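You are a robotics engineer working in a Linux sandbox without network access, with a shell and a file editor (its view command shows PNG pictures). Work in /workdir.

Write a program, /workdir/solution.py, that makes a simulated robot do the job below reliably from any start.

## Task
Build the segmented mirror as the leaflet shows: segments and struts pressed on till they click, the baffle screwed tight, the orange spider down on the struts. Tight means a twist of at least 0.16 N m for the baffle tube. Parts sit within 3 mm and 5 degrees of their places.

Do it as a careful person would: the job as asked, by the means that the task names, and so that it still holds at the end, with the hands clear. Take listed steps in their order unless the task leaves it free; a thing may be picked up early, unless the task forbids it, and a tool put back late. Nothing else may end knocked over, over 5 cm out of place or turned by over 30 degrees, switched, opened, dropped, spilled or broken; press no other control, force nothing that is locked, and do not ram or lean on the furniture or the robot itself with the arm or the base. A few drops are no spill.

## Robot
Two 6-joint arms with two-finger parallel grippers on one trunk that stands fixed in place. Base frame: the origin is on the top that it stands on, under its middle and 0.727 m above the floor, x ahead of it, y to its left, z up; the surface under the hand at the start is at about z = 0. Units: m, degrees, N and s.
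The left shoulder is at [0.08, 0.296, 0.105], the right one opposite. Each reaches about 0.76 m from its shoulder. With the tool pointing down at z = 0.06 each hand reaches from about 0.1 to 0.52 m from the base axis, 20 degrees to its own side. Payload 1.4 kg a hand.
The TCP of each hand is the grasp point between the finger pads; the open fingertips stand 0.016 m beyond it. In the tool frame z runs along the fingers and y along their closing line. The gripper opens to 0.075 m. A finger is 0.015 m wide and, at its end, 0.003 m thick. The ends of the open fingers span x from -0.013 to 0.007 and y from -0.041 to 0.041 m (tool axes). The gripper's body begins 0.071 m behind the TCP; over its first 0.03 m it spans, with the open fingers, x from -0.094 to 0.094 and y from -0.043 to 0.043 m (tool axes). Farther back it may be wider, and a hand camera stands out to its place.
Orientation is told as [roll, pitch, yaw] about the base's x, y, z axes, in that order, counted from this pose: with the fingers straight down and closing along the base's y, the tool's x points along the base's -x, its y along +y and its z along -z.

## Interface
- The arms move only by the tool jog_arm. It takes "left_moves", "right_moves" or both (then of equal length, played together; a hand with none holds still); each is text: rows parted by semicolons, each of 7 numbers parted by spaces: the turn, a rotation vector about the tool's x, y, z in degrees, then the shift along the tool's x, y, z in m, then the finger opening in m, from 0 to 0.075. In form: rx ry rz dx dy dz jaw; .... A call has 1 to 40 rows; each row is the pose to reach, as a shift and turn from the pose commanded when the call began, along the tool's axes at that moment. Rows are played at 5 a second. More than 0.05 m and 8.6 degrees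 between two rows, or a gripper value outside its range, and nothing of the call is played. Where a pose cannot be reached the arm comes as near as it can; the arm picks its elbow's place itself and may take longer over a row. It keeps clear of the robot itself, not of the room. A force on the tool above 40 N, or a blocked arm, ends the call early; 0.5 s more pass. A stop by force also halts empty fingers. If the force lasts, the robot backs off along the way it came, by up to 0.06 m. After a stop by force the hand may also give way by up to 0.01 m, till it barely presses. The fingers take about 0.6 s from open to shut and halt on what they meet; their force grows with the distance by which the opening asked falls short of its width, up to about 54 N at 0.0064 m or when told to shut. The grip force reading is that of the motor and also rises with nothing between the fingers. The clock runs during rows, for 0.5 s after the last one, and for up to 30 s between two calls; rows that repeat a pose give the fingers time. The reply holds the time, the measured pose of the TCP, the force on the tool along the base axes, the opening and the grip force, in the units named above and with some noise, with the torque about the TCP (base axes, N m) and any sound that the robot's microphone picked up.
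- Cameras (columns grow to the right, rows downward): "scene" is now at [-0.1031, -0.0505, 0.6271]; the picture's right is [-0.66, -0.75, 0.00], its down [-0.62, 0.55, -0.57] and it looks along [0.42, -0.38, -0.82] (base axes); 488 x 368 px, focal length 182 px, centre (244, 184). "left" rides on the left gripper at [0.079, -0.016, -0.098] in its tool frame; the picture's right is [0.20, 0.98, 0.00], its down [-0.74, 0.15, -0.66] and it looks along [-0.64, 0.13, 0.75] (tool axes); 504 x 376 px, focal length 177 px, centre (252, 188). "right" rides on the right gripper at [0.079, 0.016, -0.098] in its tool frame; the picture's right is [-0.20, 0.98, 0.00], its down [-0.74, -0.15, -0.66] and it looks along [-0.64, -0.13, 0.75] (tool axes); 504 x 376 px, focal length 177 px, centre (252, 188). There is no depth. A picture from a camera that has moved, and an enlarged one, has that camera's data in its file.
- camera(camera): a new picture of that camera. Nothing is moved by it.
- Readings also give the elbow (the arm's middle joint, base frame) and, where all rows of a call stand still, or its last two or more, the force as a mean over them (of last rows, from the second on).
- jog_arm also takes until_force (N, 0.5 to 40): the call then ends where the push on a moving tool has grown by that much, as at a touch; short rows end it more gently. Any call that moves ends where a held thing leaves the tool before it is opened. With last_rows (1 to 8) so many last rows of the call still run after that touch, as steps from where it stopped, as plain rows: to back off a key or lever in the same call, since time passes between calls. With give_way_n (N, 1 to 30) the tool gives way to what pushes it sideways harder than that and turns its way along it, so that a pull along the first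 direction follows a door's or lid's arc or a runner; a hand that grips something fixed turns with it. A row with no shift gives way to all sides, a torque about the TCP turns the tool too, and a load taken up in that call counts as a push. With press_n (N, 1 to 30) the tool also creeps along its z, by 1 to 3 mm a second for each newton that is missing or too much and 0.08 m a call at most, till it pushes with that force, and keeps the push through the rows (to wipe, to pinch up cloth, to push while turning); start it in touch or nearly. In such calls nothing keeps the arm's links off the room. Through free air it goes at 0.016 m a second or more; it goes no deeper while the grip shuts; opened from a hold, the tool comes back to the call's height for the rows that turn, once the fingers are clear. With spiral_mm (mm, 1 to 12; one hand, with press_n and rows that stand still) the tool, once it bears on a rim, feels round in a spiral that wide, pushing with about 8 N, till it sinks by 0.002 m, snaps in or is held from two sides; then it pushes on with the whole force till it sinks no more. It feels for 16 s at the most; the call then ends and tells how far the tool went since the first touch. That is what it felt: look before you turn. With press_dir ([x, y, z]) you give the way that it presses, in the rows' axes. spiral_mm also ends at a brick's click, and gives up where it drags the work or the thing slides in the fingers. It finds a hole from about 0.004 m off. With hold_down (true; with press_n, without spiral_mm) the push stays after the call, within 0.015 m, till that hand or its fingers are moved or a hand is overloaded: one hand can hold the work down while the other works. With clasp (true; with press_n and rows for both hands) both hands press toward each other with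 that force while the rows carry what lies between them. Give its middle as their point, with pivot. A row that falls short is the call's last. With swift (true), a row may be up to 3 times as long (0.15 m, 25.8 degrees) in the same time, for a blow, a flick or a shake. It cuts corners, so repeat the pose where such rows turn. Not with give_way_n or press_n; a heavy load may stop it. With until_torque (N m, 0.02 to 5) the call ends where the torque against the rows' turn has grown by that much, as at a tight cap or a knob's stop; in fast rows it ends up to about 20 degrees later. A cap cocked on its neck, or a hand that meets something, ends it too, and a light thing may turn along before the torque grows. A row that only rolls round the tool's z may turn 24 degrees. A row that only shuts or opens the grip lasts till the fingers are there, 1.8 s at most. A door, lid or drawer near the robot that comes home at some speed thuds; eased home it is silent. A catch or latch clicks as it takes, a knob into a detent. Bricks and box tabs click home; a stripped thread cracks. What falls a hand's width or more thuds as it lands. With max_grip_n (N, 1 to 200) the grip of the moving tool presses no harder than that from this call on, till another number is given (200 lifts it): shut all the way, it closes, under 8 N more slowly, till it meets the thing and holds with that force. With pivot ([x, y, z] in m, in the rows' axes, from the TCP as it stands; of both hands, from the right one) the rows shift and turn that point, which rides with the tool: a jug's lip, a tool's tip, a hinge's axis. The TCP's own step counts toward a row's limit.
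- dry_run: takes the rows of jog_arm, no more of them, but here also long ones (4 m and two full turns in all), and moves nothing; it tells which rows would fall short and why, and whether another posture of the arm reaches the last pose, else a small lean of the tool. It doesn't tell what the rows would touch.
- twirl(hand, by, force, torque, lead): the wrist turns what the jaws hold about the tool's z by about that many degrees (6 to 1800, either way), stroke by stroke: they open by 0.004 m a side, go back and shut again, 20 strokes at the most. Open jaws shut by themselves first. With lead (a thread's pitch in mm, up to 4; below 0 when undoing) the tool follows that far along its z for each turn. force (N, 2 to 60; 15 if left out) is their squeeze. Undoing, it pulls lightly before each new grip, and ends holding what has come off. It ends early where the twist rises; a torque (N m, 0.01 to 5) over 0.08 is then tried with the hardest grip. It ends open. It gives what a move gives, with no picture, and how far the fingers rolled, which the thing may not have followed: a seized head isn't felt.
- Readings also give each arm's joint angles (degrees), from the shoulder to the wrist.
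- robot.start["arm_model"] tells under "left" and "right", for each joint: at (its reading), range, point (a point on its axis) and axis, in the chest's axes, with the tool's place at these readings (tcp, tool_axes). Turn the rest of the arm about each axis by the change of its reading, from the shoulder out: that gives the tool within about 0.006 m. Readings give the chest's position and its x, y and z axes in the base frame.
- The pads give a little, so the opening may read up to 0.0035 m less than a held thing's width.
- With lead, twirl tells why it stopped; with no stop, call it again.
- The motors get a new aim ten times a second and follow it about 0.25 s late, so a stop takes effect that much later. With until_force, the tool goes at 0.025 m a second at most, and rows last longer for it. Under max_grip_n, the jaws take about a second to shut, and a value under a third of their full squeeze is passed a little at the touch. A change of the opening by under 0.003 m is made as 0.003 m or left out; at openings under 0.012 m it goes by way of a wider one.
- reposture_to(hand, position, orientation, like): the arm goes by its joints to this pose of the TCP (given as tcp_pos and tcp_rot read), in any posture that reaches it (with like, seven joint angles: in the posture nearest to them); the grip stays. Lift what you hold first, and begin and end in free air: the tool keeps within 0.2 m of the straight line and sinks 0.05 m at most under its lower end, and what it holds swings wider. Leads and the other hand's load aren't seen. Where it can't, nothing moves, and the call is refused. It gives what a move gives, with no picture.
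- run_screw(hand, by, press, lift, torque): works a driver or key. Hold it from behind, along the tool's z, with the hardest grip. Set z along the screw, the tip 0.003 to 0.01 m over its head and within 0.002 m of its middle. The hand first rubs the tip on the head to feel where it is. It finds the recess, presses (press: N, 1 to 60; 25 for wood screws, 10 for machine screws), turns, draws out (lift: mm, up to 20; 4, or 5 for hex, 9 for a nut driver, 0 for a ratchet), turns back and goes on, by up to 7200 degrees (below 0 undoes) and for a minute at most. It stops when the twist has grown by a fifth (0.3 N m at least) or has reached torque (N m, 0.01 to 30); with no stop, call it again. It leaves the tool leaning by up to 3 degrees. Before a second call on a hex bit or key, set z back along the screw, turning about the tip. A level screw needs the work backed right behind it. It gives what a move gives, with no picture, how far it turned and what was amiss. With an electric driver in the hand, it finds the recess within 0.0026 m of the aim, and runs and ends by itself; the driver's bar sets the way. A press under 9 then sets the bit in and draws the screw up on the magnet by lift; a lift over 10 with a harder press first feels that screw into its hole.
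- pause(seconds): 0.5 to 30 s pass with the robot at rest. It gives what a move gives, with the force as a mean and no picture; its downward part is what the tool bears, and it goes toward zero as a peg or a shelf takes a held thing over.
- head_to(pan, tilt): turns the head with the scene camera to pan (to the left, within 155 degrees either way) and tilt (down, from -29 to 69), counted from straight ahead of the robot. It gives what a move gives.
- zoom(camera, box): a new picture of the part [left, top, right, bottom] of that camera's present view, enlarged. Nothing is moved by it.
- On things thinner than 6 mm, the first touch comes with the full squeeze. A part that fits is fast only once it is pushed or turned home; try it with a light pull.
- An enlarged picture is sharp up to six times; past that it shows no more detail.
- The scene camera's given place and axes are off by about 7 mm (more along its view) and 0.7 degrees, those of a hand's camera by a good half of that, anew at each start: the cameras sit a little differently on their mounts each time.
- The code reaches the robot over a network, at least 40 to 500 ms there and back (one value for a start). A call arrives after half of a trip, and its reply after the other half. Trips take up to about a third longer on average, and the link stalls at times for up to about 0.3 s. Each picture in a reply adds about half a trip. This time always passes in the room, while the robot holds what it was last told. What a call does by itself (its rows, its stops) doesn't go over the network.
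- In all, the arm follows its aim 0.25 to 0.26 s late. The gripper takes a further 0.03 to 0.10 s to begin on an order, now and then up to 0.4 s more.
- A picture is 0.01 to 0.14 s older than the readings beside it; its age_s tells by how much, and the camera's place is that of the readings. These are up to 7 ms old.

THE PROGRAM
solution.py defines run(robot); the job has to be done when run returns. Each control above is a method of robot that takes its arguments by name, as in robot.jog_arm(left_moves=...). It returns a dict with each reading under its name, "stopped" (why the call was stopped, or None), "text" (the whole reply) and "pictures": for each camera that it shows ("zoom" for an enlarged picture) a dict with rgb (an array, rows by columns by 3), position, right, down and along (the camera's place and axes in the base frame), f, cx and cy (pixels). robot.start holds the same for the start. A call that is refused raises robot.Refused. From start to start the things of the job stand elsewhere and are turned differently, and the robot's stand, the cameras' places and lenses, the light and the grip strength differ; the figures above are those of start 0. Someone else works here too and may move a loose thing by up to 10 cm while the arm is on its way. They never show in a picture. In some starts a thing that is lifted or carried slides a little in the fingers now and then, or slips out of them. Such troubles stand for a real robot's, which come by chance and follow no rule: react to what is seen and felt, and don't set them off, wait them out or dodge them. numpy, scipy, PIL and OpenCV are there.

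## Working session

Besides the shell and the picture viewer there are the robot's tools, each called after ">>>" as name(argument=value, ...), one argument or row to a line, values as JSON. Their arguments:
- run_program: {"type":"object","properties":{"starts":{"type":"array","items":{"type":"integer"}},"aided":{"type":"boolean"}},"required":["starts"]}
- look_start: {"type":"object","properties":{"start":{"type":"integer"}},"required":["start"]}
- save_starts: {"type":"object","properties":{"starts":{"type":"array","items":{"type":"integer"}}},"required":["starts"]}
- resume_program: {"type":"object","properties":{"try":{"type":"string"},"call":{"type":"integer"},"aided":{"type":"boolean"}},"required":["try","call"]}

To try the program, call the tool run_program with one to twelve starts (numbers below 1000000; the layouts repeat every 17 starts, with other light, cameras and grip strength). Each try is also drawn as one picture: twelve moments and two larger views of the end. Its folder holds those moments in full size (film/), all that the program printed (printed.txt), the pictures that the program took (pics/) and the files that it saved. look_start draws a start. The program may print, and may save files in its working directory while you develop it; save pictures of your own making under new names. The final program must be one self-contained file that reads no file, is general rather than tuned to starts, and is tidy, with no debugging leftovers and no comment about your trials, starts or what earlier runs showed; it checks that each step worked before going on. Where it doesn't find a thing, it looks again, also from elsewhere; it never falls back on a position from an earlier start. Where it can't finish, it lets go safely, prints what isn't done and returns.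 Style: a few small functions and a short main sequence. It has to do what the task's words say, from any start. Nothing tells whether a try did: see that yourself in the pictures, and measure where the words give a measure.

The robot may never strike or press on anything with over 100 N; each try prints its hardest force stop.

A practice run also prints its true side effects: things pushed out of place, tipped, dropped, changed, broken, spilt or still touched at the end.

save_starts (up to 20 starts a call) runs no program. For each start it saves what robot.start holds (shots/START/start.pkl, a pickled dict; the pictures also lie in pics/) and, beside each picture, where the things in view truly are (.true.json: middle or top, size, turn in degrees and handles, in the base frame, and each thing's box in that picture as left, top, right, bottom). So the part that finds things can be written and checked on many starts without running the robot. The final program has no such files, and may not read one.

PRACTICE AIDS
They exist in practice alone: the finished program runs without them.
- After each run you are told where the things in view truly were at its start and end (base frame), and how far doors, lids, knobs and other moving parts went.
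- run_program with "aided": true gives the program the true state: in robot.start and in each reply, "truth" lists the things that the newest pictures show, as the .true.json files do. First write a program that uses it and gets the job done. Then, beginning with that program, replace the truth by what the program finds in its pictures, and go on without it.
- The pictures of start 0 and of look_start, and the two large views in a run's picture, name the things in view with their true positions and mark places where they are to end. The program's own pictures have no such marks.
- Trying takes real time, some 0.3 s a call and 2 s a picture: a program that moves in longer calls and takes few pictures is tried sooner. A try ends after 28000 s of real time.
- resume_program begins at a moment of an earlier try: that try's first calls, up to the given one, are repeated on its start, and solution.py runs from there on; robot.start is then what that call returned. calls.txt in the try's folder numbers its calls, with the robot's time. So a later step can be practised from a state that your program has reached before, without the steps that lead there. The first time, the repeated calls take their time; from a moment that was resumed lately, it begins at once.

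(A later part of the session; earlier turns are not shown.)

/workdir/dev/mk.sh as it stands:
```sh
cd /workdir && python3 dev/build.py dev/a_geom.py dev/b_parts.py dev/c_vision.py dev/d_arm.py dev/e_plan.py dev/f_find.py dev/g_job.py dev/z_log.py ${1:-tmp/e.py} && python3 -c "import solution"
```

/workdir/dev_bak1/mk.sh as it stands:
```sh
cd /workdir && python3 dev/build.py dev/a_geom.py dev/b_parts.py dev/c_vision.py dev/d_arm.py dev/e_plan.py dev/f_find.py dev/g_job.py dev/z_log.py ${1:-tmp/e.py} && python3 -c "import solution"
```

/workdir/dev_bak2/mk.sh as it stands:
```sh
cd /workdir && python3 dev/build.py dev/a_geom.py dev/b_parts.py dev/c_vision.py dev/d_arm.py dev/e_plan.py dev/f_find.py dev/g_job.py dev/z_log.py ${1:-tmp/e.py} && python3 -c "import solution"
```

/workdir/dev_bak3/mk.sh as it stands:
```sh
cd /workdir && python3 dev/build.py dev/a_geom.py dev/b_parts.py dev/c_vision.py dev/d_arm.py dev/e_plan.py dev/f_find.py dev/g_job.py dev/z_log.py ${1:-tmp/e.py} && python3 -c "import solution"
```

>>> run_program(
  starts=[122,139,156,125,126,127,128,129,130,131,132,133],
  aided=true,
)

```text
start 122: the program ran to its end; ended at 131 s after 49 calls; force stops 0; side effects: none; picture: runs/048_start122/film.png
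truly, at the start (base frame, m): secondary mirror spider middle [0.191, -0.715, 0.014], turned -8.0 degrees; mirror segment middle [0.167, -0.164, 0.008], turned 172.0 degrees; mirror segment middle [0.295, -0.195, 0.008], turned 156.0 degrees; mirror segment middle [0.159, -0.063, 0.008], turned -59.0 degrees; mirror segment middle [0.253, -0.041, 0.008], turned -63.0 degrees; mirror segment middle [0.064, -0.11, 0.008], turned -33.0 degrees; mirror segment middle [0.223, 0.055, 0.008], turned -10.0 degrees; baffle tube middle [0.35, -0.524, 0.028], turned 15.0 degrees; carbon strut middle [0.23, -0.495, 0.069], turned -90.0 degrees; carbon strut middle [0.23, -0.545, 0.069], turned -90.0 degrees; carbon strut middle [0.23, -0.595, 0.069], turned -90.0 degrees; leaflet middle [0.5, -0.387, 0.133], turned -88.0 degrees; coil shield middle [0.18, 0.34, 0.01], turned -90.0 degrees
truly, at the end (base frame, m): secondary mirror spider middle [0.191, -0.715, 0.014], turned -8.0 degrees; mirror segment middle [0.167, -0.164, 0.008], turned 172.0 degrees; mirror segment middle [0.295, -0.195, 0.008], turned 156.0 degrees; mirror segment middle [0.159, -0.063, 0.008], turned -59.0 degrees; mirror segment middle [0.253, -0.041, 0.008], turned -63.0 degrees; mirror segment middle [0.064, -0.11, 0.008], turned -33.0 degrees; mirror segment middle [0.223, 0.055, 0.008], turned -10.0 degrees; baffle tube middle [0.35, -0.524, 0.028], turned 15.0 degrees; carbon strut middle [0.23, -0.495, 0.069], turned -90.0 degrees; carbon strut middle [0.23, -0.545, 0.069], turned -90.0 degrees; carbon strut middle [0.23, -0.595, 0.069], turned -90.0 degrees; coil shield middle [0.18, 0.34, 0.01], turned -90.0 degrees; valve core middle [0.19, 0.43, 0.046], turned -90.0 degrees; leaflet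 middle [0.5, -0.387, 0.133], turned -88.0 degrees

start 139: the program ran to its end; ended at 130 s after 49 calls; force stops 0; side effects: none; picture: runs/048_start139/film.png
truly, at the start (base frame, m): secondary mirror spider middle [0.191, -0.715, 0.014], turned -8.0 degrees; mirror segment middle [0.167, -0.164, 0.008], turned 172.0 degrees; mirror segment middle [0.295, -0.195, 0.008], turned 156.0 degrees; mirror segment middle [0.159, -0.063, 0.008], turned -59.0 degrees; mirror segment middle [0.253, -0.041, 0.008], turned -63.0 degrees; mirror segment middle [0.064, -0.11, 0.008], turned -33.0 degrees; mirror segment middle [0.223, 0.055, 0.008], turned -10.0 degrees; baffle tube middle [0.35, -0.524, 0.028], turned 15.0 degrees; carbon strut middle [0.23, -0.495, 0.069], turned -90.0 degrees; carbon strut middle [0.23, -0.545, 0.069], turned -90.0 degrees; carbon strut middle [0.23, -0.595, 0.069], turned -90.0 degrees; leaflet middle [0.5, -0.387, 0.133], turned -88.0 degrees; coil shield middle [0.18, 0.34, 0.01], turned -90.0 degrees
truly, at the end (base frame, m): secondary mirror spider middle [0.191, -0.715, 0.014], turned -8.0 degrees; mirror segment middle [0.167, -0.164, 0.008], turned 172.0 degrees; mirror segment middle [0.295, -0.195, 0.008], turned 156.0 degrees; mirror segment middle [0.159, -0.063, 0.008], turned -59.0 degrees; mirror segment middle [0.253, -0.041, 0.008], turned -63.0 degrees; mirror segment middle [0.064, -0.11, 0.008], turned -33.0 degrees; mirror segment middle [0.223, 0.055, 0.008], turned -10.0 degrees; carbon strut middle [0.23, -0.495, 0.069], turned -90.0 degrees; carbon strut middle [0.23, -0.545, 0.069], turned -90.0 degrees; carbon strut middle [0.23, -0.595, 0.069], turned -90.0 degrees;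 coil shield middle [0.18, 0.34, 0.01], turned -90.0 degrees; valve core middle [0.19, 0.43, 0.046], turned -90.0 degrees; leaflet middle [0.5, -0.387, 0.133], turned -88.0 degrees

start 156: the program ran to its end; ended at 129 s after 45 calls; force stops 0; side effects: none; picture: runs/048_start156/film.png
truly, at the start (base frame, m): secondary mirror spider middle [0.191, -0.715, 0.014], turned -8.0 degrees; mirror segment middle [0.167, -0.164, 0.008], turned 172.0 degrees; mirror segment middle [0.295, -0.195, 0.008], turned 156.0 degrees; mirror segment middle [0.159, -0.063, 0.008], turned -59.0 degrees; mirror segment middle [0.253, -0.041, 0.008], turned -63.0 degrees; mirror segment middle [0.064, -0.11, 0.008], turned -33.0 degrees; mirror segment middle [0.223, 0.055, 0.008], turned -10.0 degrees; baffle tube middle [0.35, -0.524, 0.028], turned 15.0 degrees; carbon strut middle [0.23, -0.495, 0.069], turned -90.0 degrees; carbon strut middle [0.23, -0.545, 0.069], turned -90.0 degrees; carbon strut middle [0.23, -0.595, 0.069], turned -90.0 degrees; leaflet middle [0.5, -0.387, 0.133], turned -88.0 degrees; coil shield middle [0.18, 0.34, 0.01], turned -90.0 degrees
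truly, at the end (base frame, m): secondary mirror spider middle [0.191, -0.715, 0.014], turned -8.0 degrees; mirror segment middle [0.167, -0.164, 0.008], turned 172.0 degrees; mirror segment middle [0.295, -0.195, 0.008], turned 156.0 degrees; mirror segment middle [0.159, -0.063, 0.008], turned -59.0 degrees; mirror segment middle [0.253, -0.041, 0.008], turned -63.0 degrees; mirror segment middle [0.064, -0.11, 0.008], turned -33.0 degrees; mirror segment middle [0.223, 0.055, 0.008], turned -10.0 degrees; baffle tube middle [0.35, -0.524, 0.028], turned 15.0 degrees; carbon strut middle [0.23, -0.495, 0.069], turned -90.0 degrees; carbon strut middle [0.23, -0.545, 0.069], turned -90.0 degrees; carbon strut middle [0.23, -0.595, 0.069], turned -90.0 degrees; coil shield middle [0.18, 0.34, 0.01], turned -90.0 degrees; valve core middle [0.19, 0.43, 0.046], turned -90.0 degrees; leaflet middle [0.5, -0.387, 0.133], turned -88.0 degrees

start 125: the program ran to its end; ended at 104 s after 49 calls; force stops 0; side effects: none; picture: runs/048_start125/film.png
truly, at the start (base frame, m): secondary mirror spider middle [0.633, -0.553, 0.014], turned 41.0 degrees; mirror segment middle [0.255, -0.384, 0.008], turned -90.0 degrees; mirror segment middle [0.081, -0.098, 0.008], turned 27.0 degrees; mirror segment middle [0.291, -0.112, 0.008], turned 118.0 degrees; mirror segment middle [0.184, -0.033, 0.008], turned 49.0 degrees; mirror segment middle [0.234, -0.246, 0.008], turned 8.0 degrees; mirror segment middle [0.261, 0.066, 0.008], turned -41.0 degrees; baffle tube middle [0.396, -0.368, 0.028], turned -77.0 degrees; carbon strut middle [0.477, -0.364, 0.069], turned -45.0 degrees; carbon strut middle [0.513, -0.4, 0.069], turned -45.0 degrees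; carbon strut middle [0.548, -0.435, 0.069], turned -45.0 degrees; leaflet middle [0.527, -0.07, 0.133], turned -45.0 degrees
truly, at the end (base frame, m): mirror segment middle [0.255, -0.384, 0.008], turned -90.0 degrees; mirror segment middle [0.081, -0.098, 0.008], turned 27.0 degrees; mirror segment middle [0.291, -0.112, 0.008], turned 118.0 degrees; mirror segment middle [0.184, -0.033, 0.008], turned 49.0 degrees; mirror segment middle [0.234, -0.246, 0.008], turned 8.0 degrees; mirror segment middle [0.261, 0.066, 0.008], turned -41.0 degrees; baffle tube middle [0.396, -0.368, 0.028], turned -77.0 degrees; coil shield middle [-0.148, 0.191, 0.01], turned -45.0 degrees; leaflet middle [0.527, -0.07, 0.133], turned -45.0 degrees

start 126: the program ran to its end; ended at 93 s after 43 calls; force stops 0; side effects: none; picture: runs/048_start126/film.png
truly, at the start (base frame, m): secondary mirror spider middle [0.666, -0.573, 0.014], turned 16.0 degrees; mirror segment middle [0.368, -0.443, 0.008], turned -139.0 degrees; mirror segment middle [0.063, -0.093, 0.008], turned 151.0 degrees; mirror segment middle [0.193, -0.192, 0.008], turned 143.0 degrees; mirror segment middle [0.245, -0.119, 0.008], turned -142.0 degrees; mirror segment middle [0.183, -0.364, 0.008], turned -115.0 degrees; mirror segment middle [0.207, -0.047, 0.008], turned 128.0 degrees; baffle tube middle [0.457, -0.469, 0.028], turned -53.0 degrees; carbon strut middle [0.513, -0.4, 0.069], turned -45.0 degrees; carbon strut middle [0.548, -0.435, 0.069], turned -45.0 degrees; carbon strut middle [0.583, -0.47, 0.069], turned -45.0 degrees
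truly, at the end (base frame, m): mirror segment middle [0.368, -0.443, 0.008], turned -139.0 degrees; mirror segment middle [0.063, -0.093, 0.008], turned 151.0 degrees; mirror segment middle [0.193, -0.192, 0.008], turned 143.0 degrees; mirror segment middle [0.245, -0.119, 0.008], turned -142.0 degrees; mirror segment middle [0.183, -0.364, 0.008], turned -115.0 degrees; mirror segment middle [0.207, -0.047, 0.008], turned 128.0 degrees; coil shield middle [-0.113, 0.156, 0.01], turned -45.0 degrees; valve core middle [-0.17, 0.226, 0.046], turned -45.0 degrees

start 127: the program ran to its end; ended at 121 s after 53 calls; force stops 0; side effects: none; picture: runs/048_start127/film.png
truly, at the start (base frame, m): secondary mirror spider middle [0.5, -0.593, 0.014], turned 170.0 degrees; mirror segment middle [0.264, -0.323, 0.008], turned 41.0 degrees; mirror segment middle [0.136, -0.102, 0.008], turned 32.0 degrees; mirror segment middle [0.015, -0.151, 0.008], turned 15.0 degrees; mirror segment middle [0.19, -0.201, 0.008], turned 34.0 degrees; mirror segment middle [0.241, 0.132, 0.008], turned -152.0 degrees; mirror segment middle [0.147, 0.044, 0.008], turned 54.0 degrees; baffle tube middle [0.215, -0.412, 0.028], turned 90.0 degrees; carbon strut middle [0.442, -0.329, 0.069], turned -45.0 degrees; carbon strut middle [0.477, -0.364, 0.069], turned -45.0 degrees; carbon strut middle [0.513, -0.4, 0.069], turned -45.0 degrees; leaflet middle [0.517, -0.051, 0.133], turned -43.0 degrees
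truly, at the end (base frame, m): secondary mirror spider middle [0.5, -0.593, 0.014], turned 170.0 degrees; mirror segment middle [0.264, -0.323, 0.008], turned 41.0 degrees; mirror segment middle [0.136, -0.102, 0.008], turned 32.0 degrees; mirror segment middle [0.015, -0.151, 0.008], turned 15.0 degrees; mirror segment middle [0.19, -0.201, 0.008], turned 34.0 degrees; mirror segment middle [0.241, 0.132, 0.008], turned -152.0 degrees; mirror segment middle [0.147, 0.044, 0.008], turned 54.0 degrees; baffle tube middle [0.215, -0.412, 0.028], turned 90.0 degrees; carbon strut middle [0.513, -0.4, 0.069], turned -45.0 degrees; leaflet middle [0.517, -0.051, 0.133], turned -43.0 degrees; coil shield middle [-0.184, 0.226, 0.01], turned -45.0 degrees

start 128: the program ran to its end; ended at 66 s after 36 calls; force stops 0; side effects: none; picture: runs/048_start128/film.png
truly, at the start (base frame, m): secondary mirror spider middle [0.213, -0.093, 0.014], turned -162.0 degrees; mirror segment middle [0.323, 0.426, 0.008], turned 120.0 degrees; mirror segment middle [0.151, 0.229, 0.008], turned -150.0 degrees; mirror segment middle [0.437, 0.366, 0.008], turned 22.0 degrees; mirror segment middle [0.271, 0.293, 0.008], turned 23.0 degrees; mirror segment middle [0.498, 0.628, 0.008], turned 65.0 degrees; baffle tube middle [0.058, 0.142, 0.028], turned -129.0 degrees; carbon strut middle [0.237, 0.124, 0.069], turned -135.0 degrees; carbon strut middle [0.202, 0.088, 0.069], turned -135.0 degrees; carbon strut middle [0.166, 0.053, 0.069], turned -135.0 degrees; leaflet middle [0.569, 0.097, 0.133], turned -127.0 degrees
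truly, at the end (base frame, m): secondary mirror spider middle [0.213, -0.093, 0.014], turned -162.0 degrees; mirror segment middle [0.323, 0.426, 0.008], turned 120.0 degrees; mirror segment middle [0.151, 0.229, 0.008], turned -150.0 degrees; mirror segment middle [0.437, 0.366, 0.008], turned 22.0 degrees; mirror segment middle [0.271, 0.293, 0.008], turned 23.0 degrees; mirror segment middle [0.498, 0.628, 0.008], turned 65.0 degrees; mirror segment middle [0.637, 0.492, 0.008], turned 36.0 degrees; baffle tube middle [0.058, 0.142, 0.028], turned -129.0 degrees; carbon strut middle [0.237, 0.124, 0.069], turned -135.0 degrees; carbon strut middle [0.202, 0.088, 0.069], turned -135.0 degrees; carbon strut middle [0.166, 0.053, 0.069], turned -135.0 degrees; computer board middle [-0.093, -0.122, 0.02], turned -140.0 degrees; battery board middle [-0.173, -0.202, 0.022], turned -131.0 degrees

start 129: the program ran to its end; ended at 92 s after 50 calls; force stops 0; side effects: none; picture: runs/048_start129/film.png
truly, at the start (base frame, m): secondary mirror spider middle [0.449, -0.553, 0.014], turned 127.0 degrees; mirror segment middle [0.252, -0.096, 0.008], turned -103.0 degrees; mirror segment middle [0.23, -0.285, 0.008], turned 178.0 degrees; mirror segment middle [0.278, -0.372, 0.008], turned -39.0 degrees; mirror segment middle [0.151, -0.194, 0.008], turned -141.0 degrees; mirror segment middle [-0.002, -0.198, 0.008], turned 76.0 degrees; mirror segment middle [0.179, -0.002, 0.008], turned -91.0 degrees; baffle tube middle [0.239, -0.447, 0.028], turned 36.0 degrees; carbon strut middle [0.477, -0.364, 0.069], turned -45.0 degrees; carbon strut middle [0.513, -0.4, 0.069], turned -45.0 degrees; carbon strut middle [0.548, -0.435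, 0.069], turned -45.0 degrees; leaflet middle [0.57, -0.152, 0.133], turned -50.0 degrees
truly, at the end (base frame, m): secondary mirror spider middle [0.449, -0.553, 0.014], turned 127.0 degrees; mirror segment middle [0.252, -0.096, 0.008], turned -103.0 degrees; mirror segment middle [0.23, -0.285, 0.008], turned 178.0 degrees; mirror segment middle [0.278, -0.372, 0.008], turned -39.0 degrees; mirror segment middle [0.151, -0.194, 0.008], turned -141.0 degrees; mirror segment middle [-0.002, -0.198, 0.008], turned 76.0 degrees; mirror segment middle [0.179, -0.002, 0.008], turned -91.0 degrees; baffle tube middle [0.239, -0.447, 0.028], turned 36.0 degrees; coil shield middle [-0.148, 0.191, 0.01], turned -45.0 degrees; valve core middle [-0.205, 0.262, 0.046], turned -45.0 degrees

start 130: the program ran to its end; ended at 84 s after 38 calls; force stops 0; side effects: none; picture: runs/048_start130/film.png
truly, at the start (base frame, m): secondary mirror spider middle [0.671, 0.395, 0.014], turned 62.0 degrees; mirror segment middle [0.178, 0.28, 0.008], turned 91.0 degrees; mirror segment middle [0.46, 0.235, 0.008], turned 0.0 degrees; mirror segment middle [0.396, 0.073, 0.008], turned 150.0 degrees; mirror segment middle [0.107, 0.128, 0.008], turned 118.0 degrees; mirror segment middle [0.271, -0.088, 0.008], turned 177.0 degrees; mirror segment middle [0.251, 0.173, 0.008], turned -87.0 degrees; baffle tube middle [0.35, 0.135, 0.028], turned -140.0 degrees; carbon strut middle [0.47, 0.442, 0.069], turned 45.0 degrees; carbon strut middle [0.506, 0.477, 0.069], turned 45.0 degrees; carbon strut middle [0.541, 0.513, 0.069], turned 45.0 degrees; leaflet middle [0.223, 0.558, 0.133], turned 46.0 degrees
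truly, at the end (base frame, m): secondary mirror spider middle [0.671, 0.395, 0.014], turned 62.0 degrees; mirror segment middle [0.178, 0.28, 0.008], turned 91.0 degrees; mirror segment middle [0.46, 0.235, 0.008], turned 0.0 degrees; mirror segment middle [0.396, 0.073, 0.008], turned 150.0 degrees; mirror segment middle [0.107, 0.128, 0.008], turned 118.0 degrees; mirror segment middle [0.271, -0.088, 0.008], turned 177.0 degrees; mirror segment middle [0.251, 0.173, 0.008], turned -87.0 degrees; baffle tube middle [0.35, 0.135, 0.028], turned -140.0 degrees; carbon strut middle [0.47, 0.442, 0.069], turned 45.0 degrees; carbon strut middle [0.506, 0.477, 0.069], turned 45.0 degrees; carbon strut middle [0.541, 0.513, 0.069], turned 45.0 degrees; leaflet middle [0.223, 0.558, 0.133], turned 46.0 degrees

start 131: the program ran to its end; ended at 88 s after 35 calls; force stops 0; side effects: none; picture: runs/048_start131/film.png
truly, at the start (base frame, m): secondary mirror spider middle [0.627, -0.657, 0.014], turned -131.0 degrees; mirror segment middle [0.26, -0.277, 0.008], turned -24.0 degrees; mirror segment middle [0.15, -0.213, 0.008], turned -104.0 degrees; mirror segment middle [0.35, -0.37, 0.008], turned 149.0 degrees; mirror segment middle [0.248, -0.163, 0.008], turned -24.0 degrees; mirror segment middle [0.286, -0.071, 0.008], turned -55.0 degrees; mirror segment middle [0.103, -0.028, 0.008], turned 69.0 degrees; baffle tube middle [0.443, -0.505, 0.028], turned -161.0 degrees; carbon strut middle [0.513, -0.4, 0.069], turned -45.0 degrees; carbon strut middle [0.548, -0.435, 0.069], turned -45.0 degrees; carbon strut middle [0.583, -0.47, 0.069], turned -45.0 degrees; coil shield middle [-0.113, 0.156, 0.01], turned -45.0 degrees
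truly, at the end (base frame, m): secondary mirror spider middle [0.627, -0.657, 0.014], turned -131.0 degrees; mirror segment middle [0.26, -0.277, 0.008], turned -24.0 degrees; mirror segment middle [0.15, -0.213, 0.008], turned -104.0 degrees; mirror segment middle [0.35, -0.37, 0.008], turned 149.0 degrees; mirror segment middle [0.248, -0.163, 0.008], turned -24.0 degrees; mirror segment middle [0.286, -0.071, 0.008], turned -55.0 degrees; mirror segment middle [0.103, -0.028, 0.008], turned 69.0 degrees; baffle tube middle [0.443, -0.505, 0.028], turned -161.0 degrees; carbon strut middle [0.513, -0.4, 0.069], turned -45.0 degrees; carbon strut middle [0.548, -0.435, 0.069], turned -45.0 degrees; carbon strut middle [0.583, -0.47, 0.069], turned -45.0 degrees; coil shield middle [-0.113, 0.156, 0.01], turned -45.0 degrees; valve core middle [-0.17, 0.226, 0.046], turned -45.0 degrees; leaflet middle [0.56, -0.128, 0.133], turned -45.0 degrees

start 132: the program ran to its end; ended at 67 s after 36 calls; force stops 0; side effects: none; picture: runs/048_start132/film.png
truly, at the start (base frame, m): secondary mirror spider middle [0.125, 0.107, 0.014], turned -146.0 degrees; mirror segment middle [0.404, -0.147, 0.008], turned 112.0 degrees; mirror segment middle [0.445, -0.331, 0.008], turned -172.0 degrees; mirror segment middle [0.505, -0.454, 0.008], turned 151.0 degrees; mirror segment middle [0.572, -0.285, 0.008], turned 106.0 degrees; mirror segment middle [0.34, -0.446, 0.008], turned 128.0 degrees; baffle tube middle [0.244, -0.133, 0.028], turned 146.0 degrees; carbon strut middle [0.194, -0.166, 0.069], turned 135.0 degrees; carbon strut middle [0.159, -0.131, 0.069], turned 135.0 degrees; carbon strut middle [0.124, -0.095, 0.069], turned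 135.0 degrees; leaflet middle [0.229, -0.562, 0.133], turned 134.0 degrees
truly, at the end (base frame, m): secondary mirror spider middle [0.125, 0.107, 0.014], turned -146.0 degrees; mirror segment middle [0.664, -0.446, 0.008], turned 132.0 degrees; mirror segment middle [0.404, -0.147, 0.008], turned 112.0 degrees; mirror segment middle [0.445, -0.331, 0.008], turned -172.0 degrees; mirror segment middle [0.505, -0.454, 0.008], turned 151.0 degrees; mirror segment middle [0.572, -0.285, 0.008], turned 106.0 degrees; mirror segment middle [0.34, -0.446, 0.008], turned 128.0 degrees; baffle tube middle [0.244, -0.133, 0.028], turned 146.0 degrees; carbon strut middle [0.194, -0.166, 0.069], turned 135.0 degrees; carbon strut middle [0.159, -0.131, 0.069], turned 135.0 degrees; carbon strut middle [0.124, -0.095, 0.069], turned 135.0 degrees; computer board middle [-0.051, 0.164, 0.02], turned 130.0 degrees; battery board middle [-0.131, 0.244, 0.022], turned 139.0 degrees; leaflet middle [0.229, -0.562, 0.133], turned 134.0 degrees

start 133: the program ran to its end; ended at 88 s after 35 calls; force stops 0; side effects: none; picture: runs/048_start133/film.png
truly, at the start (base frame, m): secondary mirror spider middle [0.524, -0.612, 0.014], turned 149.0 degrees; mirror segment middle [0.333, -0.407, 0.008], turned 105.0 degrees; mirror segment middle [0.395, -0.477, 0.008], turned 177.0 degrees; mirror segment middle [0.191, -0.242, 0.008], turned 25.0 degrees; mirror segment middle [0.235, -0.143, 0.008], turned 49.0 degrees; mirror segment middle [0.358, 0.076, 0.008], turned -87.0 degrees; mirror segment middle [0.24, -0.36, 0.008], turned 155.0 degrees; baffle tube middle [0.704, -0.386, 0.028], turned -161.0 degrees; carbon strut middle [0.513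, -0.4, 0.069], turned -45.0 degrees; carbon strut middle [0.548, -0.435, 0.069], turned -45.0 degrees; carbon strut middle [0.583, -0.47, 0.069], turned -45.0 degrees; leaflet middle [0.574, -0.103, 0.133], turned -37.0 degrees
truly, at the end (base frame, m): secondary mirror spider middle [0.524, -0.612, 0.014], turned 149.0 degrees; mirror segment middle [0.395, -0.477, 0.008], turned 177.0 degrees; mirror segment middle [0.191, -0.242, 0.008], turned 25.0 degrees; mirror segment middle [0.235, -0.143, 0.008], turned 49.0 degrees; mirror segment middle [0.358, 0.076, 0.008], turned -87.0 degrees; mirror segment middle [0.24, -0.36, 0.008], turned 155.0 degrees; baffle tube middle [0.704, -0.386, 0.028], turned -161.0 degrees; carbon strut middle [0.513, -0.4, 0.069], turned -45.0 degrees; carbon strut middle [0.548, -0.435, 0.069], turned -45.0 degrees; carbon strut middle [0.583, -0.47, 0.069], turned -45.0 degrees; coil shield middle [-0.113, 0.156, 0.01], turned -45.0 degrees; valve core middle [-0.17, 0.226, 0.046], turned -45.0 degrees
```

```bash
cd /workdir; for r in runs/048_*; do echo "$r $(grep -m1 '    plate' $r/log.txt | cut -c10-) | $(grep parity $r/log.txt) | $(grep '    leaflet' $r/log.txt | sed 's/.*\] \(0\....\).*\(\[.*\]\)/\1 \2/') | known $(grep -c '  known' $r/log.txt) $(grep FAIL $r/log.txt)"; done
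```

```text
runs/048_start122  [ 252.7 -309.    31.7] [3.33 6.42 0.42] 0.67 0.95 338 |     parity [1461, 1178] | 0.364 [8, 9, 17, 29, 30, 89] | known 11 
runs/048_start125  [ 376.2 -218.4   29.7] [-1.02 -0.62 48.04] 0.98 0.94 351 |     parity [1384, 1084] | 0.349 [6, 21, 22, 40, 44, 127] | known 11 
runs/048_start126  [ 407.8 -257.8   29.4] [ 0.56  2.17 44.26] 0.9 0.93 343 |     parity [1240, 979] | 0.297 [7, 8, 33, 37, 80, 100] | known 11 
runs/048_start127  [ 341.2 -176.1   30. ] [-0.98 -3.41 41.84] 0.94 0.94 354 |     parity [1184, 942] | 0.324 [6, 13, 25, 37, 55, 110] | known 11 
runs/048_start128  [381.7 227.5  29.2] [ 0.76 -0.24 74.85] 0.97 0.92 330 |     parity [1304, 1086] | 0.339 [19, 26, 30, 50, 71, 104] | known 11 
runs/048_start129  [ 373.9 -216.    29.1] [ 1.75 -0.78 41.62] 0.81 1.0 339 |     parity [1414, 1105] | 0.330 [10, 12, 19, 20, 32, 94] | known 11 
runs/048_start130  [328.3 341.8  30.3] [-0.54 -2.29 16.53] 0.93 0.95 342 |     parity [1366, 1142] | 0.364 [7, 9, 15, 21, 28, 64] | known 11 
runs/048_start131  [ 412.2 -254.9   29. ] [-2.3  -0.45 44.53] 0.89 0.93 341 |     parity [1256, 980] | 0.322 [7, 9, 29, 32, 43, 110] | known 11 
runs/048_start132  [ 292.9 -313.8   29.8] [  3.42   0.82 102.05] 0.79 0.96 340 |     parity [1464, 1188] | 0.387 [11, 11, 13, 22, 35, 64] | known 11 
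runs/048_start133  [ 403.1 -259.6   28.9] [ 2.72  5.84 42.41] 0.88 0.96 338 |     parity [1394, 1081] | 0.403 [13, 14, 26, 34, 50, 164] | known 11 
runs/048_start139  [ 251.7 -312.2   28.6] [  4.75  -5.67 119.86] 0.97 0.96 357 |     parity [1576, 1259] | 0.377 [8, 10, 15, 36, 42, 104] | known 11 
runs/048_start156  [ 251.8 -310.8   29.6] [2.68 7.06 0.19] 0.79 0.93 327 |     parity [1450, 1201] | 0.381 [5, 9, 16, 35, 39, 100] | known 11 
```

```bash
cd /workdir; for r in runs/03[0-9]_* runs/04[0-7]_*; do f=$r/log.txt; [ -f $f ] || f=$r/printed.txt; [ -f $f ] && grep -h "trying again" $f | sort | uniq -c | sed "s|^|$(basename $r) |"; done | cut -c1-120 | head -70; cat tmp/brief.sh; sh dev/mk.sh
```

```text
032_start33      16 no mirror segment can be gripped; trying again
033_start33       1 a pose is out of reach; trying again
033_start33       1 the mirror segment was not where it had been; trying again
034_start22       2 the mirror segment did not click; trying again
034_start22       7 the mirror segment does not find its seat; trying again
035_start22      14 no mirror segment can be gripped; trying again
035_start22       1 the mirror segment lies the other way round; trying again
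035_start22       1 the mirror segment was not where it had been; trying again
036_start22       1 the mirror segment lies the other way round; trying again
039_start29      10 no baffle tube can be gripped; trying again
039_start29       1 the baffle tube lies the other way round; trying again
039_start29       5 the baffle tube was not where it had been; trying again
041_start29      16 no strut can be gripped; trying again
042_start29      16 no strut can be gripped; trying again
043_start29      14 the strut cannot be made out in the fingers; trying again
043_start29       1 the strut is not in the fingers; trying again
044_start100       1 the mirror segment has turned in the fingers; trying again
045_start107       3 the hand was stopped on its way to the mirror segment; trying again
045_start110       1 the hand was stopped on its way to the mirror segment; trying again
045_start110       1 the mirror segment is not in the fingers; trying again
046_start115       1 the mirror segment was not where it had been; trying again
046_start116       1 the arm was stopped on its way; trying again
047_start122      16 no mirror segment can be gripped; trying again
047_start124       1 the arm was stopped on its way; trying again
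047_start124       4 the hand was stopped on its way to the mirror segment; trying again
# usage: brief.sh runprefix : the notable lines of each log
for d in /workdir/runs/$1_start*; do echo "=== $(basename $d) last: $(grep checkpoint $d/log.txt | tail -1)"; grep -E "trying again|FAILED|LOST|spiral|stopped|reach" $d/log.txt | grep -v "torque grew" | cut -c1-${2:-200} | uniq | head -${3:-10}; head -c 1500 $d/printed.txt | tail -12; done
```

>>> run_program(
  starts=[173,134,135,136,137,138],
  aided=true,
)

```text
start 173: the program ran to its end; ended at 368 s after 223 calls; force stops 0; side effects: sm segment2 is still touched; picture: runs/049_start173/film.png
truly, at the start (base frame, m): secondary mirror spider middle [0.191, -0.715, 0.014], turned -8.0 degrees; mirror segment middle [0.167, -0.164, 0.008], turned 172.0 degrees; mirror segment middle [0.295, -0.195, 0.008], turned 156.0 degrees; mirror segment middle [0.159, -0.063, 0.008], turned -59.0 degrees; mirror segment middle [0.253, -0.041, 0.008], turned -63.0 degrees; mirror segment middle [0.064, -0.11, 0.008], turned -33.0 degrees; mirror segment middle [0.223, 0.055, 0.008], turned -10.0 degrees; baffle tube middle [0.35, -0.524, 0.028], turned 15.0 degrees; carbon strut middle [0.23, -0.495, 0.069], turned -90.0 degrees; carbon strut middle [0.23, -0.545, 0.069], turned -90.0 degrees; carbon strut middle [0.23, -0.595, 0.069], turned -90.0 degrees; leaflet middle [0.5, -0.387, 0.133], turned -88.0 degrees; coil shield middle [0.18, 0.34, 0.01], turned -90.0 degrees
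truly, at the end (base frame, m): mirror segment middle [0.305, -0.294, 0.04], turned -150.0 degrees; mirror segment middle [0.295, -0.195, 0.008], turned 156.0 degrees; mirror segment middle [0.216, -0.292, 0.053], turned -151.0 degrees; mirror segment middle [0.305, -0.346, 0.04], turned -90.0 degrees; mirror segment middle [0.26, -0.268, 0.04], turned -89.0 degrees; mirror segment middle [0.26, -0.372, 0.04], turned -90.0 degrees; baffle tube middle [0.35, -0.524, 0.028], turned 15.0 degrees; carbon strut middle [0.23, -0.495, 0.069], turned -90.0 degrees; carbon strut middle [0.23, -0.545, 0.069], turned -90.0 degrees; coil shield middle [0.18, 0.34, 0.01], turned -90.0 degrees; leaflet middle [0.5, -0.387, 0.133], turned -88.0 degrees

start 134: the program ran to its end; ended at 805 s after 491 calls; force stops 0; side effects: none; picture: runs/049_start134/film.png
truly, at the start (base frame, m): secondary mirror spider middle [0.562, -0.651, 0.014], turned -179.0 degrees; mirror segment middle [0.152, -0.172, 0.008], turned 149.0 degrees; mirror segment middle [0.251, -0.06, 0.008], turned -154.0 degrees; mirror segment middle [0.092, -0.091, 0.008], turned -3.0 degrees; mirror segment middle [0.274, -0.28, 0.008], turned 46.0 degrees; mirror segment middle [0.362, -0.135, 0.008], turned -41.0 degrees; mirror segment middle [0.137, 0.002, 0.008], turned -78.0 degrees; baffle tube middle [0.385, -0.375, 0.028], turned -155.0 degrees; carbon strut middle [0.513, -0.4, 0.069], turned -45.0 degrees; carbon strut middle [0.548, -0.435, 0.069], turned -45.0 degrees; carbon strut middle [0.583, -0.47, 0.069], turned -45.0 degrees; leaflet middle [0.51, -0.033, 0.133], turned -47.0 degrees; coil shield middle [-0.113, 0.156, 0.01], turned -45.0 degrees
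truly, at the end (base frame, m): secondary mirror spider middle [0.417, -0.277, 0.159], turned -165.0 degrees; mirror segment middle [0.36, -0.268, 0.04], turned -164.0 degrees; mirror segment middle [0.447, -0.291, 0.04], turned 135.0 degrees; mirror segment middle [0.46, -0.241, 0.04], turned -45.0 degrees; mirror segment middle [0.373, -0.218, 0.04], turned 15.0 degrees; mirror segment middle [0.397, -0.305, 0.04], turned -164.0 degrees; mirror segment middle [0.424, -0.204, 0.04], turned -165.0 degrees; baffle tube middle [0.41, -0.255, 0.056], turned -158.0 degrees; carbon strut middle [0.474, -0.191, 0.094], turned 0.0 degrees; carbon strut middle [0.323, -0.231, 0.094], turned -15.0 degrees; carbon strut middle [0.433, -0.341, 0.094], turned -31.0 degrees; coil shield middle [-0.113, 0.156, 0.01], turned -45.0 degrees; leaflet middle [0.51, -0.033, 0.133], turned -47.0 degrees; valve core middle [-0.17, 0.226, 0.046], turned -45.0 degrees

start 135: the program ran to its end; ended at 817 s after 531 calls; force stops 0; side effects: none; picture: runs/049_start135/film.png
truly, at the start (base frame, m): secondary mirror spider middle [0.618, -0.625, 0.014], turned 81.0 degrees; mirror segment middle [0.376, -0.415, 0.008], turned -8.0 degrees; mirror segment middle [0.318, -0.064, 0.008], turned 23.0 degrees; mirror segment middle [0.25, -0.171, 0.008], turned -63.0 degrees; mirror segment middle [0.259, 0.02, 0.008], turned -104.0 degrees; mirror segment middle [0.204, -0.319, 0.008], turned 156.0 degrees; mirror segment middle [0.105, -0.1, 0.008], turned -158.0 degrees; baffle tube middle [0.395, -0.517, 0.028], turned -86.0 degrees; carbon strut middle [0.513, -0.4, 0.069], turned -45.0 degrees; carbon strut middle [0.548, -0.435, 0.069], turned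 -45.0 degrees; carbon strut middle [0.583, -0.47, 0.069], turned -45.0 degrees
truly, at the end (base frame, m): secondary mirror spider middle [0.389, -0.249, 0.159], turned 75.0 degrees; mirror segment middle [0.373, -0.218, 0.04], turned 75.0 degrees; mirror segment middle [0.46, -0.241, 0.04], turned 15.0 degrees; mirror segment middle [0.447, -0.291, 0.04], turned -105.0 degrees; mirror segment middle [0.424, -0.204, 0.04], turned -166.0 degrees; mirror segment middle [0.397, -0.305, 0.04], turned -165.0 degrees; mirror segment middle [0.36, -0.268, 0.04], turned 75.0 degrees; baffle tube middle [0.41, -0.255, 0.056], turned -53.0 degrees; carbon strut middle [0.474, -0.191, 0.094], turned 0.0 degrees; carbon strut middle [0.323, -0.231, 0.094], turned -15.0 degrees; carbon strut middle [0.433, -0.341, 0.094], turned -33.0 degrees; coil shield middle [-0.113, 0.156, 0.01], turned -45.0 degrees; valve core middle [-0.17, 0.226, 0.046], turned -45.0 degrees

start 136: the program ran to its end; ended at 853 s after 597 calls; force stops 0; side effects: none; picture: runs/049_start136/film.png
truly, at the start (base frame, m): secondary mirror spider middle [0.473, -0.652, 0.014], turned 180.0 degrees; mirror segment middle [-0.014, -0.18, 0.008], turned 178.0 degrees; mirror segment middle [0.122, -0.182, 0.008], turned 161.0 degrees; mirror segment middle [0.349, -0.119, 0.008], turned 1.0 degrees; mirror segment middle [0.269, -0.387, 0.008], turned 45.0 degrees; mirror segment middle [0.22, -0.319, 0.008], turned -142.0 degrees; mirror segment middle [0.159, -0.047, 0.008], turned 178.0 degrees; baffle tube middle [0.682, -0.499, 0.028], turned -168.0 degrees; carbon strut middle [0.583, -0.47, 0.069], turned -45.0 degrees; leaflet middle [0.633, -0.156,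 0.133], turned -51.0 degrees
truly, at the end (base frame, m): secondary mirror spider middle [0.416, -0.276, 0.159], turned -165.0 degrees; mirror segment middle [0.36, -0.268, 0.04], turned 135.0 degrees; mirror segment middle [0.397, -0.305, 0.04], turned 135.0 degrees; mirror segment middle [0.424, -0.204, 0.04], turned -105.0 degrees; mirror segment middle [0.46, -0.241, 0.04], turned 135.0 degrees; mirror segment middle [0.373, -0.218, 0.04], turned -105.0 degrees; mirror segment middle [0.447, -0.291, 0.04], turned 75.0 degrees; baffle tube middle [0.41, -0.255, 0.056], turned -173.0 degrees; carbon strut middle [0.474, -0.191, 0.094], turned 0.0 degrees; carbon strut middle [0.323, -0.231, 0.094], turned -16.0 degrees; carbon strut middle [0.433, -0.341, 0.094], turned -30.0 degrees; coil shield middle [-0.113, 0.156, 0.01], turned -45.0 degrees; valve core middle [-0.17, 0.226, 0.046], turned -45.0 degrees

start 137: the program ran to its end; ended at 1247 s after 769 calls; force stops 8, the hardest at 66 N; side effects: none; picture: runs/049_start137/film.png
truly, at the start (base frame, m): secondary mirror spider middle [0.429, -0.556, 0.014], turned 114.0 degrees; mirror segment middle [0.282, -0.052, 0.008], turned -124.0 degrees; mirror segment middle [0.219, 0.014, 0.008], turned -151.0 degrees; mirror segment middle [0.2, -0.321, 0.008], turned 29.0 degrees; mirror segment middle [0.149, -0.048, 0.008], turned 2.0 degrees; mirror segment middle [-0.042, -0.1, 0.008], turned -137.0 degrees; mirror segment middle [0.139, -0.179, 0.008], turned -74.0 degrees; baffle tube middle [0.279, -0.395, 0.028], turned 179.0 degrees; carbon strut middle [0.442, -0.329, 0.069], turned -45.0 degrees; carbon strut middle [0.477, -0.364, 0.069], turned -45.0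 degrees; carbon strut middle [0.513, -0.4, 0.069], turned -45.0 degrees; leaflet middle [0.542, -0.062, 0.133], turned -53.0 degrees
truly, at the end (base frame, m): secondary mirror spider middle [0.345, -0.206, 0.159], turned -165.0 degrees; mirror segment middle [0.326, -0.234, 0.04], turned -165.0 degrees; mirror segment middle [0.376, -0.221, 0.04], turned -165.0 degrees; mirror segment middle [0.303, -0.147, 0.04], turned 135.0 degrees; mirror segment middle [0.39, -0.17, 0.04], turned -45.0 degrees; mirror segment middle [0.289, -0.197, 0.04], turned -165.0 degrees; mirror segment middle [0.353, -0.134, 0.04], turned 15.0 degrees; baffle tube middle [0.339, -0.184, 0.056], turned -146.0 degrees; carbon strut middle [0.403, -0.12, 0.094], turned 15.0 degrees; carbon strut middle [0.252, -0.161, 0.094], turned 15.0 degrees; carbon strut middle [0.363, -0.271, 0.094], turned -29.0 degrees; coil shield middle [-0.184, 0.226, 0.01], turned -45.0 degrees

start 138: the program ran to its end; ended at 768 s after 541 calls; force stops 0; side effects: none; picture: runs/049_start138/film.png
truly, at the start (base frame, m): secondary mirror spider middle [0.492, -0.609, 0.014], turned -174.0 degrees; mirror segment middle [0.169, 0.064, 0.008], turned -65.0 degrees; mirror segment middle [0.32, -0.135, 0.008], turned 53.0 degrees; mirror segment middle [0.319, -0.392, 0.008], turned 100.0 degrees; mirror segment middle [0.264, -0.047, 0.008], turned -121.0 degrees; mirror segment middle [0.163, -0.184, 0.008], turned 53.0 degrees; mirror segment middle [0.071, -0.12, 0.008], turned 94.0 degrees; baffle tube middle [0.382, -0.45, 0.028], turned 160.0 degrees; carbon strut middle [0.513, -0.4, 0.069], turned -45.0 degrees; carbon strut middle [0.548, -0.435, 0.069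], turned -45.0 degrees; carbon strut middle [0.583, -0.47, 0.069], turned -45.0 degrees
truly, at the end (base frame, m): secondary mirror spider middle [0.417, -0.276, 0.159], turned -165.0 degrees; mirror segment middle [0.447, -0.291, 0.04], turned -165.0 degrees; mirror segment middle [0.36, -0.268, 0.04], turned -106.0 degrees; mirror segment middle [0.373, -0.218, 0.04], turned 135.0 degrees; mirror segment middle [0.46, -0.241, 0.04], turned -105.0 degrees; mirror segment middle [0.397, -0.305, 0.04], turned 135.0 degrees; mirror segment middle [0.424, -0.204, 0.04], turned 15.0 degrees; baffle tube middle [0.41, -0.255, 0.056], turned -173.0 degrees; carbon strut middle [0.474, -0.191, 0.094], turned 3.0 degrees; carbon strut middle [0.323, -0.231, 0.094], turned -18.0 degrees; carbon strut middle [0.433, -0.342, 0.094], turned -31.0 degrees; coil shield middle [-0.113, 0.156, 0.01], turned -45.0 degrees; valve core middle [-0.17, 0.226, 0.046], turned -45.0 degrees
```

```bash
cd /workdir; grep -n "checkpoint 4" runs/049_start173/log.txt; awk '/checkpoint 4/{f=1} f' runs/049_start173/log.txt | cut -c1-260 | head -40; echo; sh tmp/brief.sh 049 230 14 | sed -n '/start137/,/start138/p'
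```

```text
129:== checkpoint 4 call 191 clock 324.9
== checkpoint 4 call 191 clock 324.9
  choose mirror segment [187.9 -64.8  -0.1] [-0.16 -0.    0.62] tilt 10 score 0.89
    locate [ 1.6 -0.3  1.2] [ 0.16  0.   -0.08] 0.98 130 0.97
    locate [-0.1  0.7 -0.7] [0.   0.   0.09] 0.99 132 0.97
    held 1 [-0.1 -0.6 -0.1] [-0.66 -0.03  0.2 ] 0.94 139 [127, 131, 117, 96] 
    held 1 [-0.2 -0.2  0.5] [ 0.01 -0.01  0.02] 0.87 69 [57, 60, 54, 49] 
      plate [-0.5 -1.1  0.1] [-0.11  0.06 -0.22] 0.96 427
    held 0 [ 0.1  0.1 -0.3] [ 0.66 -0.06  0.32] 0.89 97 [86, 77, 70, 66] 
      plate [-0.4 -0.9  0.2] [-0.13  0.08 -0.19] 0.94 406
    held 1 [-0.1 -0.   0.2] [ 0.1  -0.04 -0.02] 0.95 105 [99, 99, 89, 80] 
      plate [-0.5 -1.3  0.2] [-0.22  0.08 -0.07] 0.93 380
      lower [ 0.6  1.8 12.6] lag 2.0 [10.9  2.3 11.1]
      lower [ 0.6  1.8 12.6] lag 4.0 [10.1  3.6 10.8]
      lower [ 0.6  1.8 12.6] lag 6.0 [10.8  2.4 10.8]
a move was refused; trying again
FAILED a move was refused

=== 049_start137 last: == checkpoint 11 call 768 clock 1242.8
   . 176.1 tool [255. -45.  84.] [ -4.7  -15.12  78.19] F [-0.3  0.  -0.4] w 0.0 45.3 ['stopped in row 5 (right hand): the held thing left the tool; the commanded pose is now the measured one']
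the arm was stopped on its way; trying again
      LOST at [256.8 -40.7  65.8] [  5.39  -3.94 -12.46] 0.0
   . 258.0 tool [319.9 -63.1 131.4] [-10.08 -16.29  78.01] F [-0.2 -0.3  0.9] w 0.0 41.5 ['stopped in row 6 (right hand): the held thing left the tool; the commanded pose is now the measured one']
the arm was stopped on its way; trying again
      LOST at [324.5 -58.8 109. ] [  6.38  -9.43 -14.42] 0.0
the mirror segment lies the other way round; trying again
   . 505.7 tool [ 62.6 -94.2  49.5] [-34.69  35.45 171.25] F [-1.3 -2.  19. ] w 0.0637 0.0 ['stopped in row 5 (right hand): the force on the tool passed its limit at 66 N (the readings are from after the stop); the commanded pose 
the hand was stopped on its way to the mirror segment; trying again
   . 593.4 tool [108.8 -95.8  49.6] [35.33 38.17 30.47] F [ 2.6 -0.5  2.8] w 0.064 0.1 ['stopped in row 5 (right hand): the force on the tool passed its limit at 55 N (the readings are from after the stop); the commanded pose is n
the hand was stopped on its way to the mirror segment; trying again
   . 605.0 tool [106.5 -93.6  48.9] [35.81 37.67 31.15] F [ 1.3  0.1 10.8] w 0.0637 0.0 ['stopped in row 5 (right hand): the force on the tool passed its limit at 44 N (the readings are from after the stop); the commanded pose is 
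the hand was stopped on its way to the mirror segment; trying again
   . 617.9 tool [111.1 -96.6  49.8] [36.03 38.04 31.4 ] F [4.1 1.2 4.4] w 0.0637 0.1 ['stopped in row 5 (right hand): the force on the tool passed its limit at 52 N (the readings are from after the stop); the commanded pose is now
=== 049_start138 last: == checkpoint 11 call 540 clock 763.3
```

```bash
cd /workdir; tail -8 runs/049_start173/calls.txt | cut -c1-400; grep -c . runs/049_start173/calls.txt; grep "^   \." runs/049_start173/log.txt | cut -c1-300; awk '/checkpoint 3/{f=1} /checkpoint 4/{f=0} f' runs/049_start173/log.txt | cut -c1-160 | head -30
```

```text
214 359.9 s jog_arm
215 361.1 s jog_arm
216 362.2 s jog_arm
217 363.4 s jog_arm
218 363.6 s zoom
219 365.2 s jog_arm
220 366.2 s jog_arm
221 367.2 s jog_arm
221
   . 176.8 tool [ 284.9 -374.6   51.7] [-0.75 -8.91 -0.28] F [ 0.6 -1.9 21.9] w 0.0495 52.4 ['heard: snap']
   . 230.5 tool [ 329.8 -349.7   50.8] [-0.85 -9.85 -0.06] F [-0.2 -0.4 20.9] w 0.0495 51.6 ['heard: snap']
   . 274.4 tool [ 331.3 -299.3   50.7] [ 0.13 -9.5  59.89] F [ 3.  -2.  17.8] w 0.0495 52.1 ['heard: snap']
   . 318.9 tool [ 285.2 -270.4   50.8] [-0.44 -9.23  0.32] F [-1.2 -1.2 14.4] w 0.0495 51.8 ['heard: snap']
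== checkpoint 3 call 157 clock 279.2
  choose mirror segment [  92.6 -111.3   -0.1] [-0.58  0.41 26.27] tilt 10 score 1.09
    locate [ 3.5 -1.7  0.6] [ 0.58 -0.41 -0.04] 0.96 125 0.97
    locate [ 0.6  0.3 -0. ] [ 0.    0.   -0.08] 0.89 118 0.96
    held 1 [ 1.  -0.7 -0.5] [-0.04 -0.04  0.46] 0.95 121 [109, 112, 93, 88] 
    held 0 [0.1 0.  0.1] [ 0.03 -0.04  0.09] 0.92 111 [102, 97, 88, 72] 
      plate [-0.4 -0.2  0.2] [-0.05  0.17  0.06] 0.94 350
    held 1 [-0.  0. -0.] [ 0.13 -0.03  0.  ] 0.87 102 [87, 89, 80, 70] 
      plate [-0.2 -0.2  0.5] [-0.09  0.14  0.08] 0.92 335
    held 0 [-0.  -0.1 -0. ] [-0.02 -0.01 -0.04] 0.94 108 [101, 101, 91, 80] 
      plate [-0.3  0.   0.3] [-0.03  0.17  0.06] 0.93 307
      lower [ 0.3 -0.4  9.7] lag 0.1 [0.5 0.  1. ]
      lower [-0.2  0.4  8.3] lag 0.7 [-0.1  0.   1.4]
      lower [-0.3  0.5  5.8] lag 0.2 [-0.9  0.3  0.6]
      lower [-0.  -0.7  3.3] lag -0.3 [0.7 0.  0.4]
      lower [-0.1 -0.1  1.3] lag -0.2 [ 0.6 -1.7  1.4]
      lower [-0.3 -0.2  1. ] lag 1.4 [ 3.2 -0.7  7.1]
      lower [-0.4  0.2  0.3] lag 2.7 [ 2.3 -1.3 10.8]
   . 318.9 tool [ 285.2 -270.4   50.8] [-0.44 -9.23  0.32] F [-1.2 -1.2 14.4] w 0.0495 51.8 ['heard: snap']
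      lower [-0.5 -0.5 -0.7] lag 3.8 [-1.2 -1.2 14.4]
      lower [-0.7 -0.5 -1.5] lag 5.1 [ 0.3 -1.4 20.9]
```

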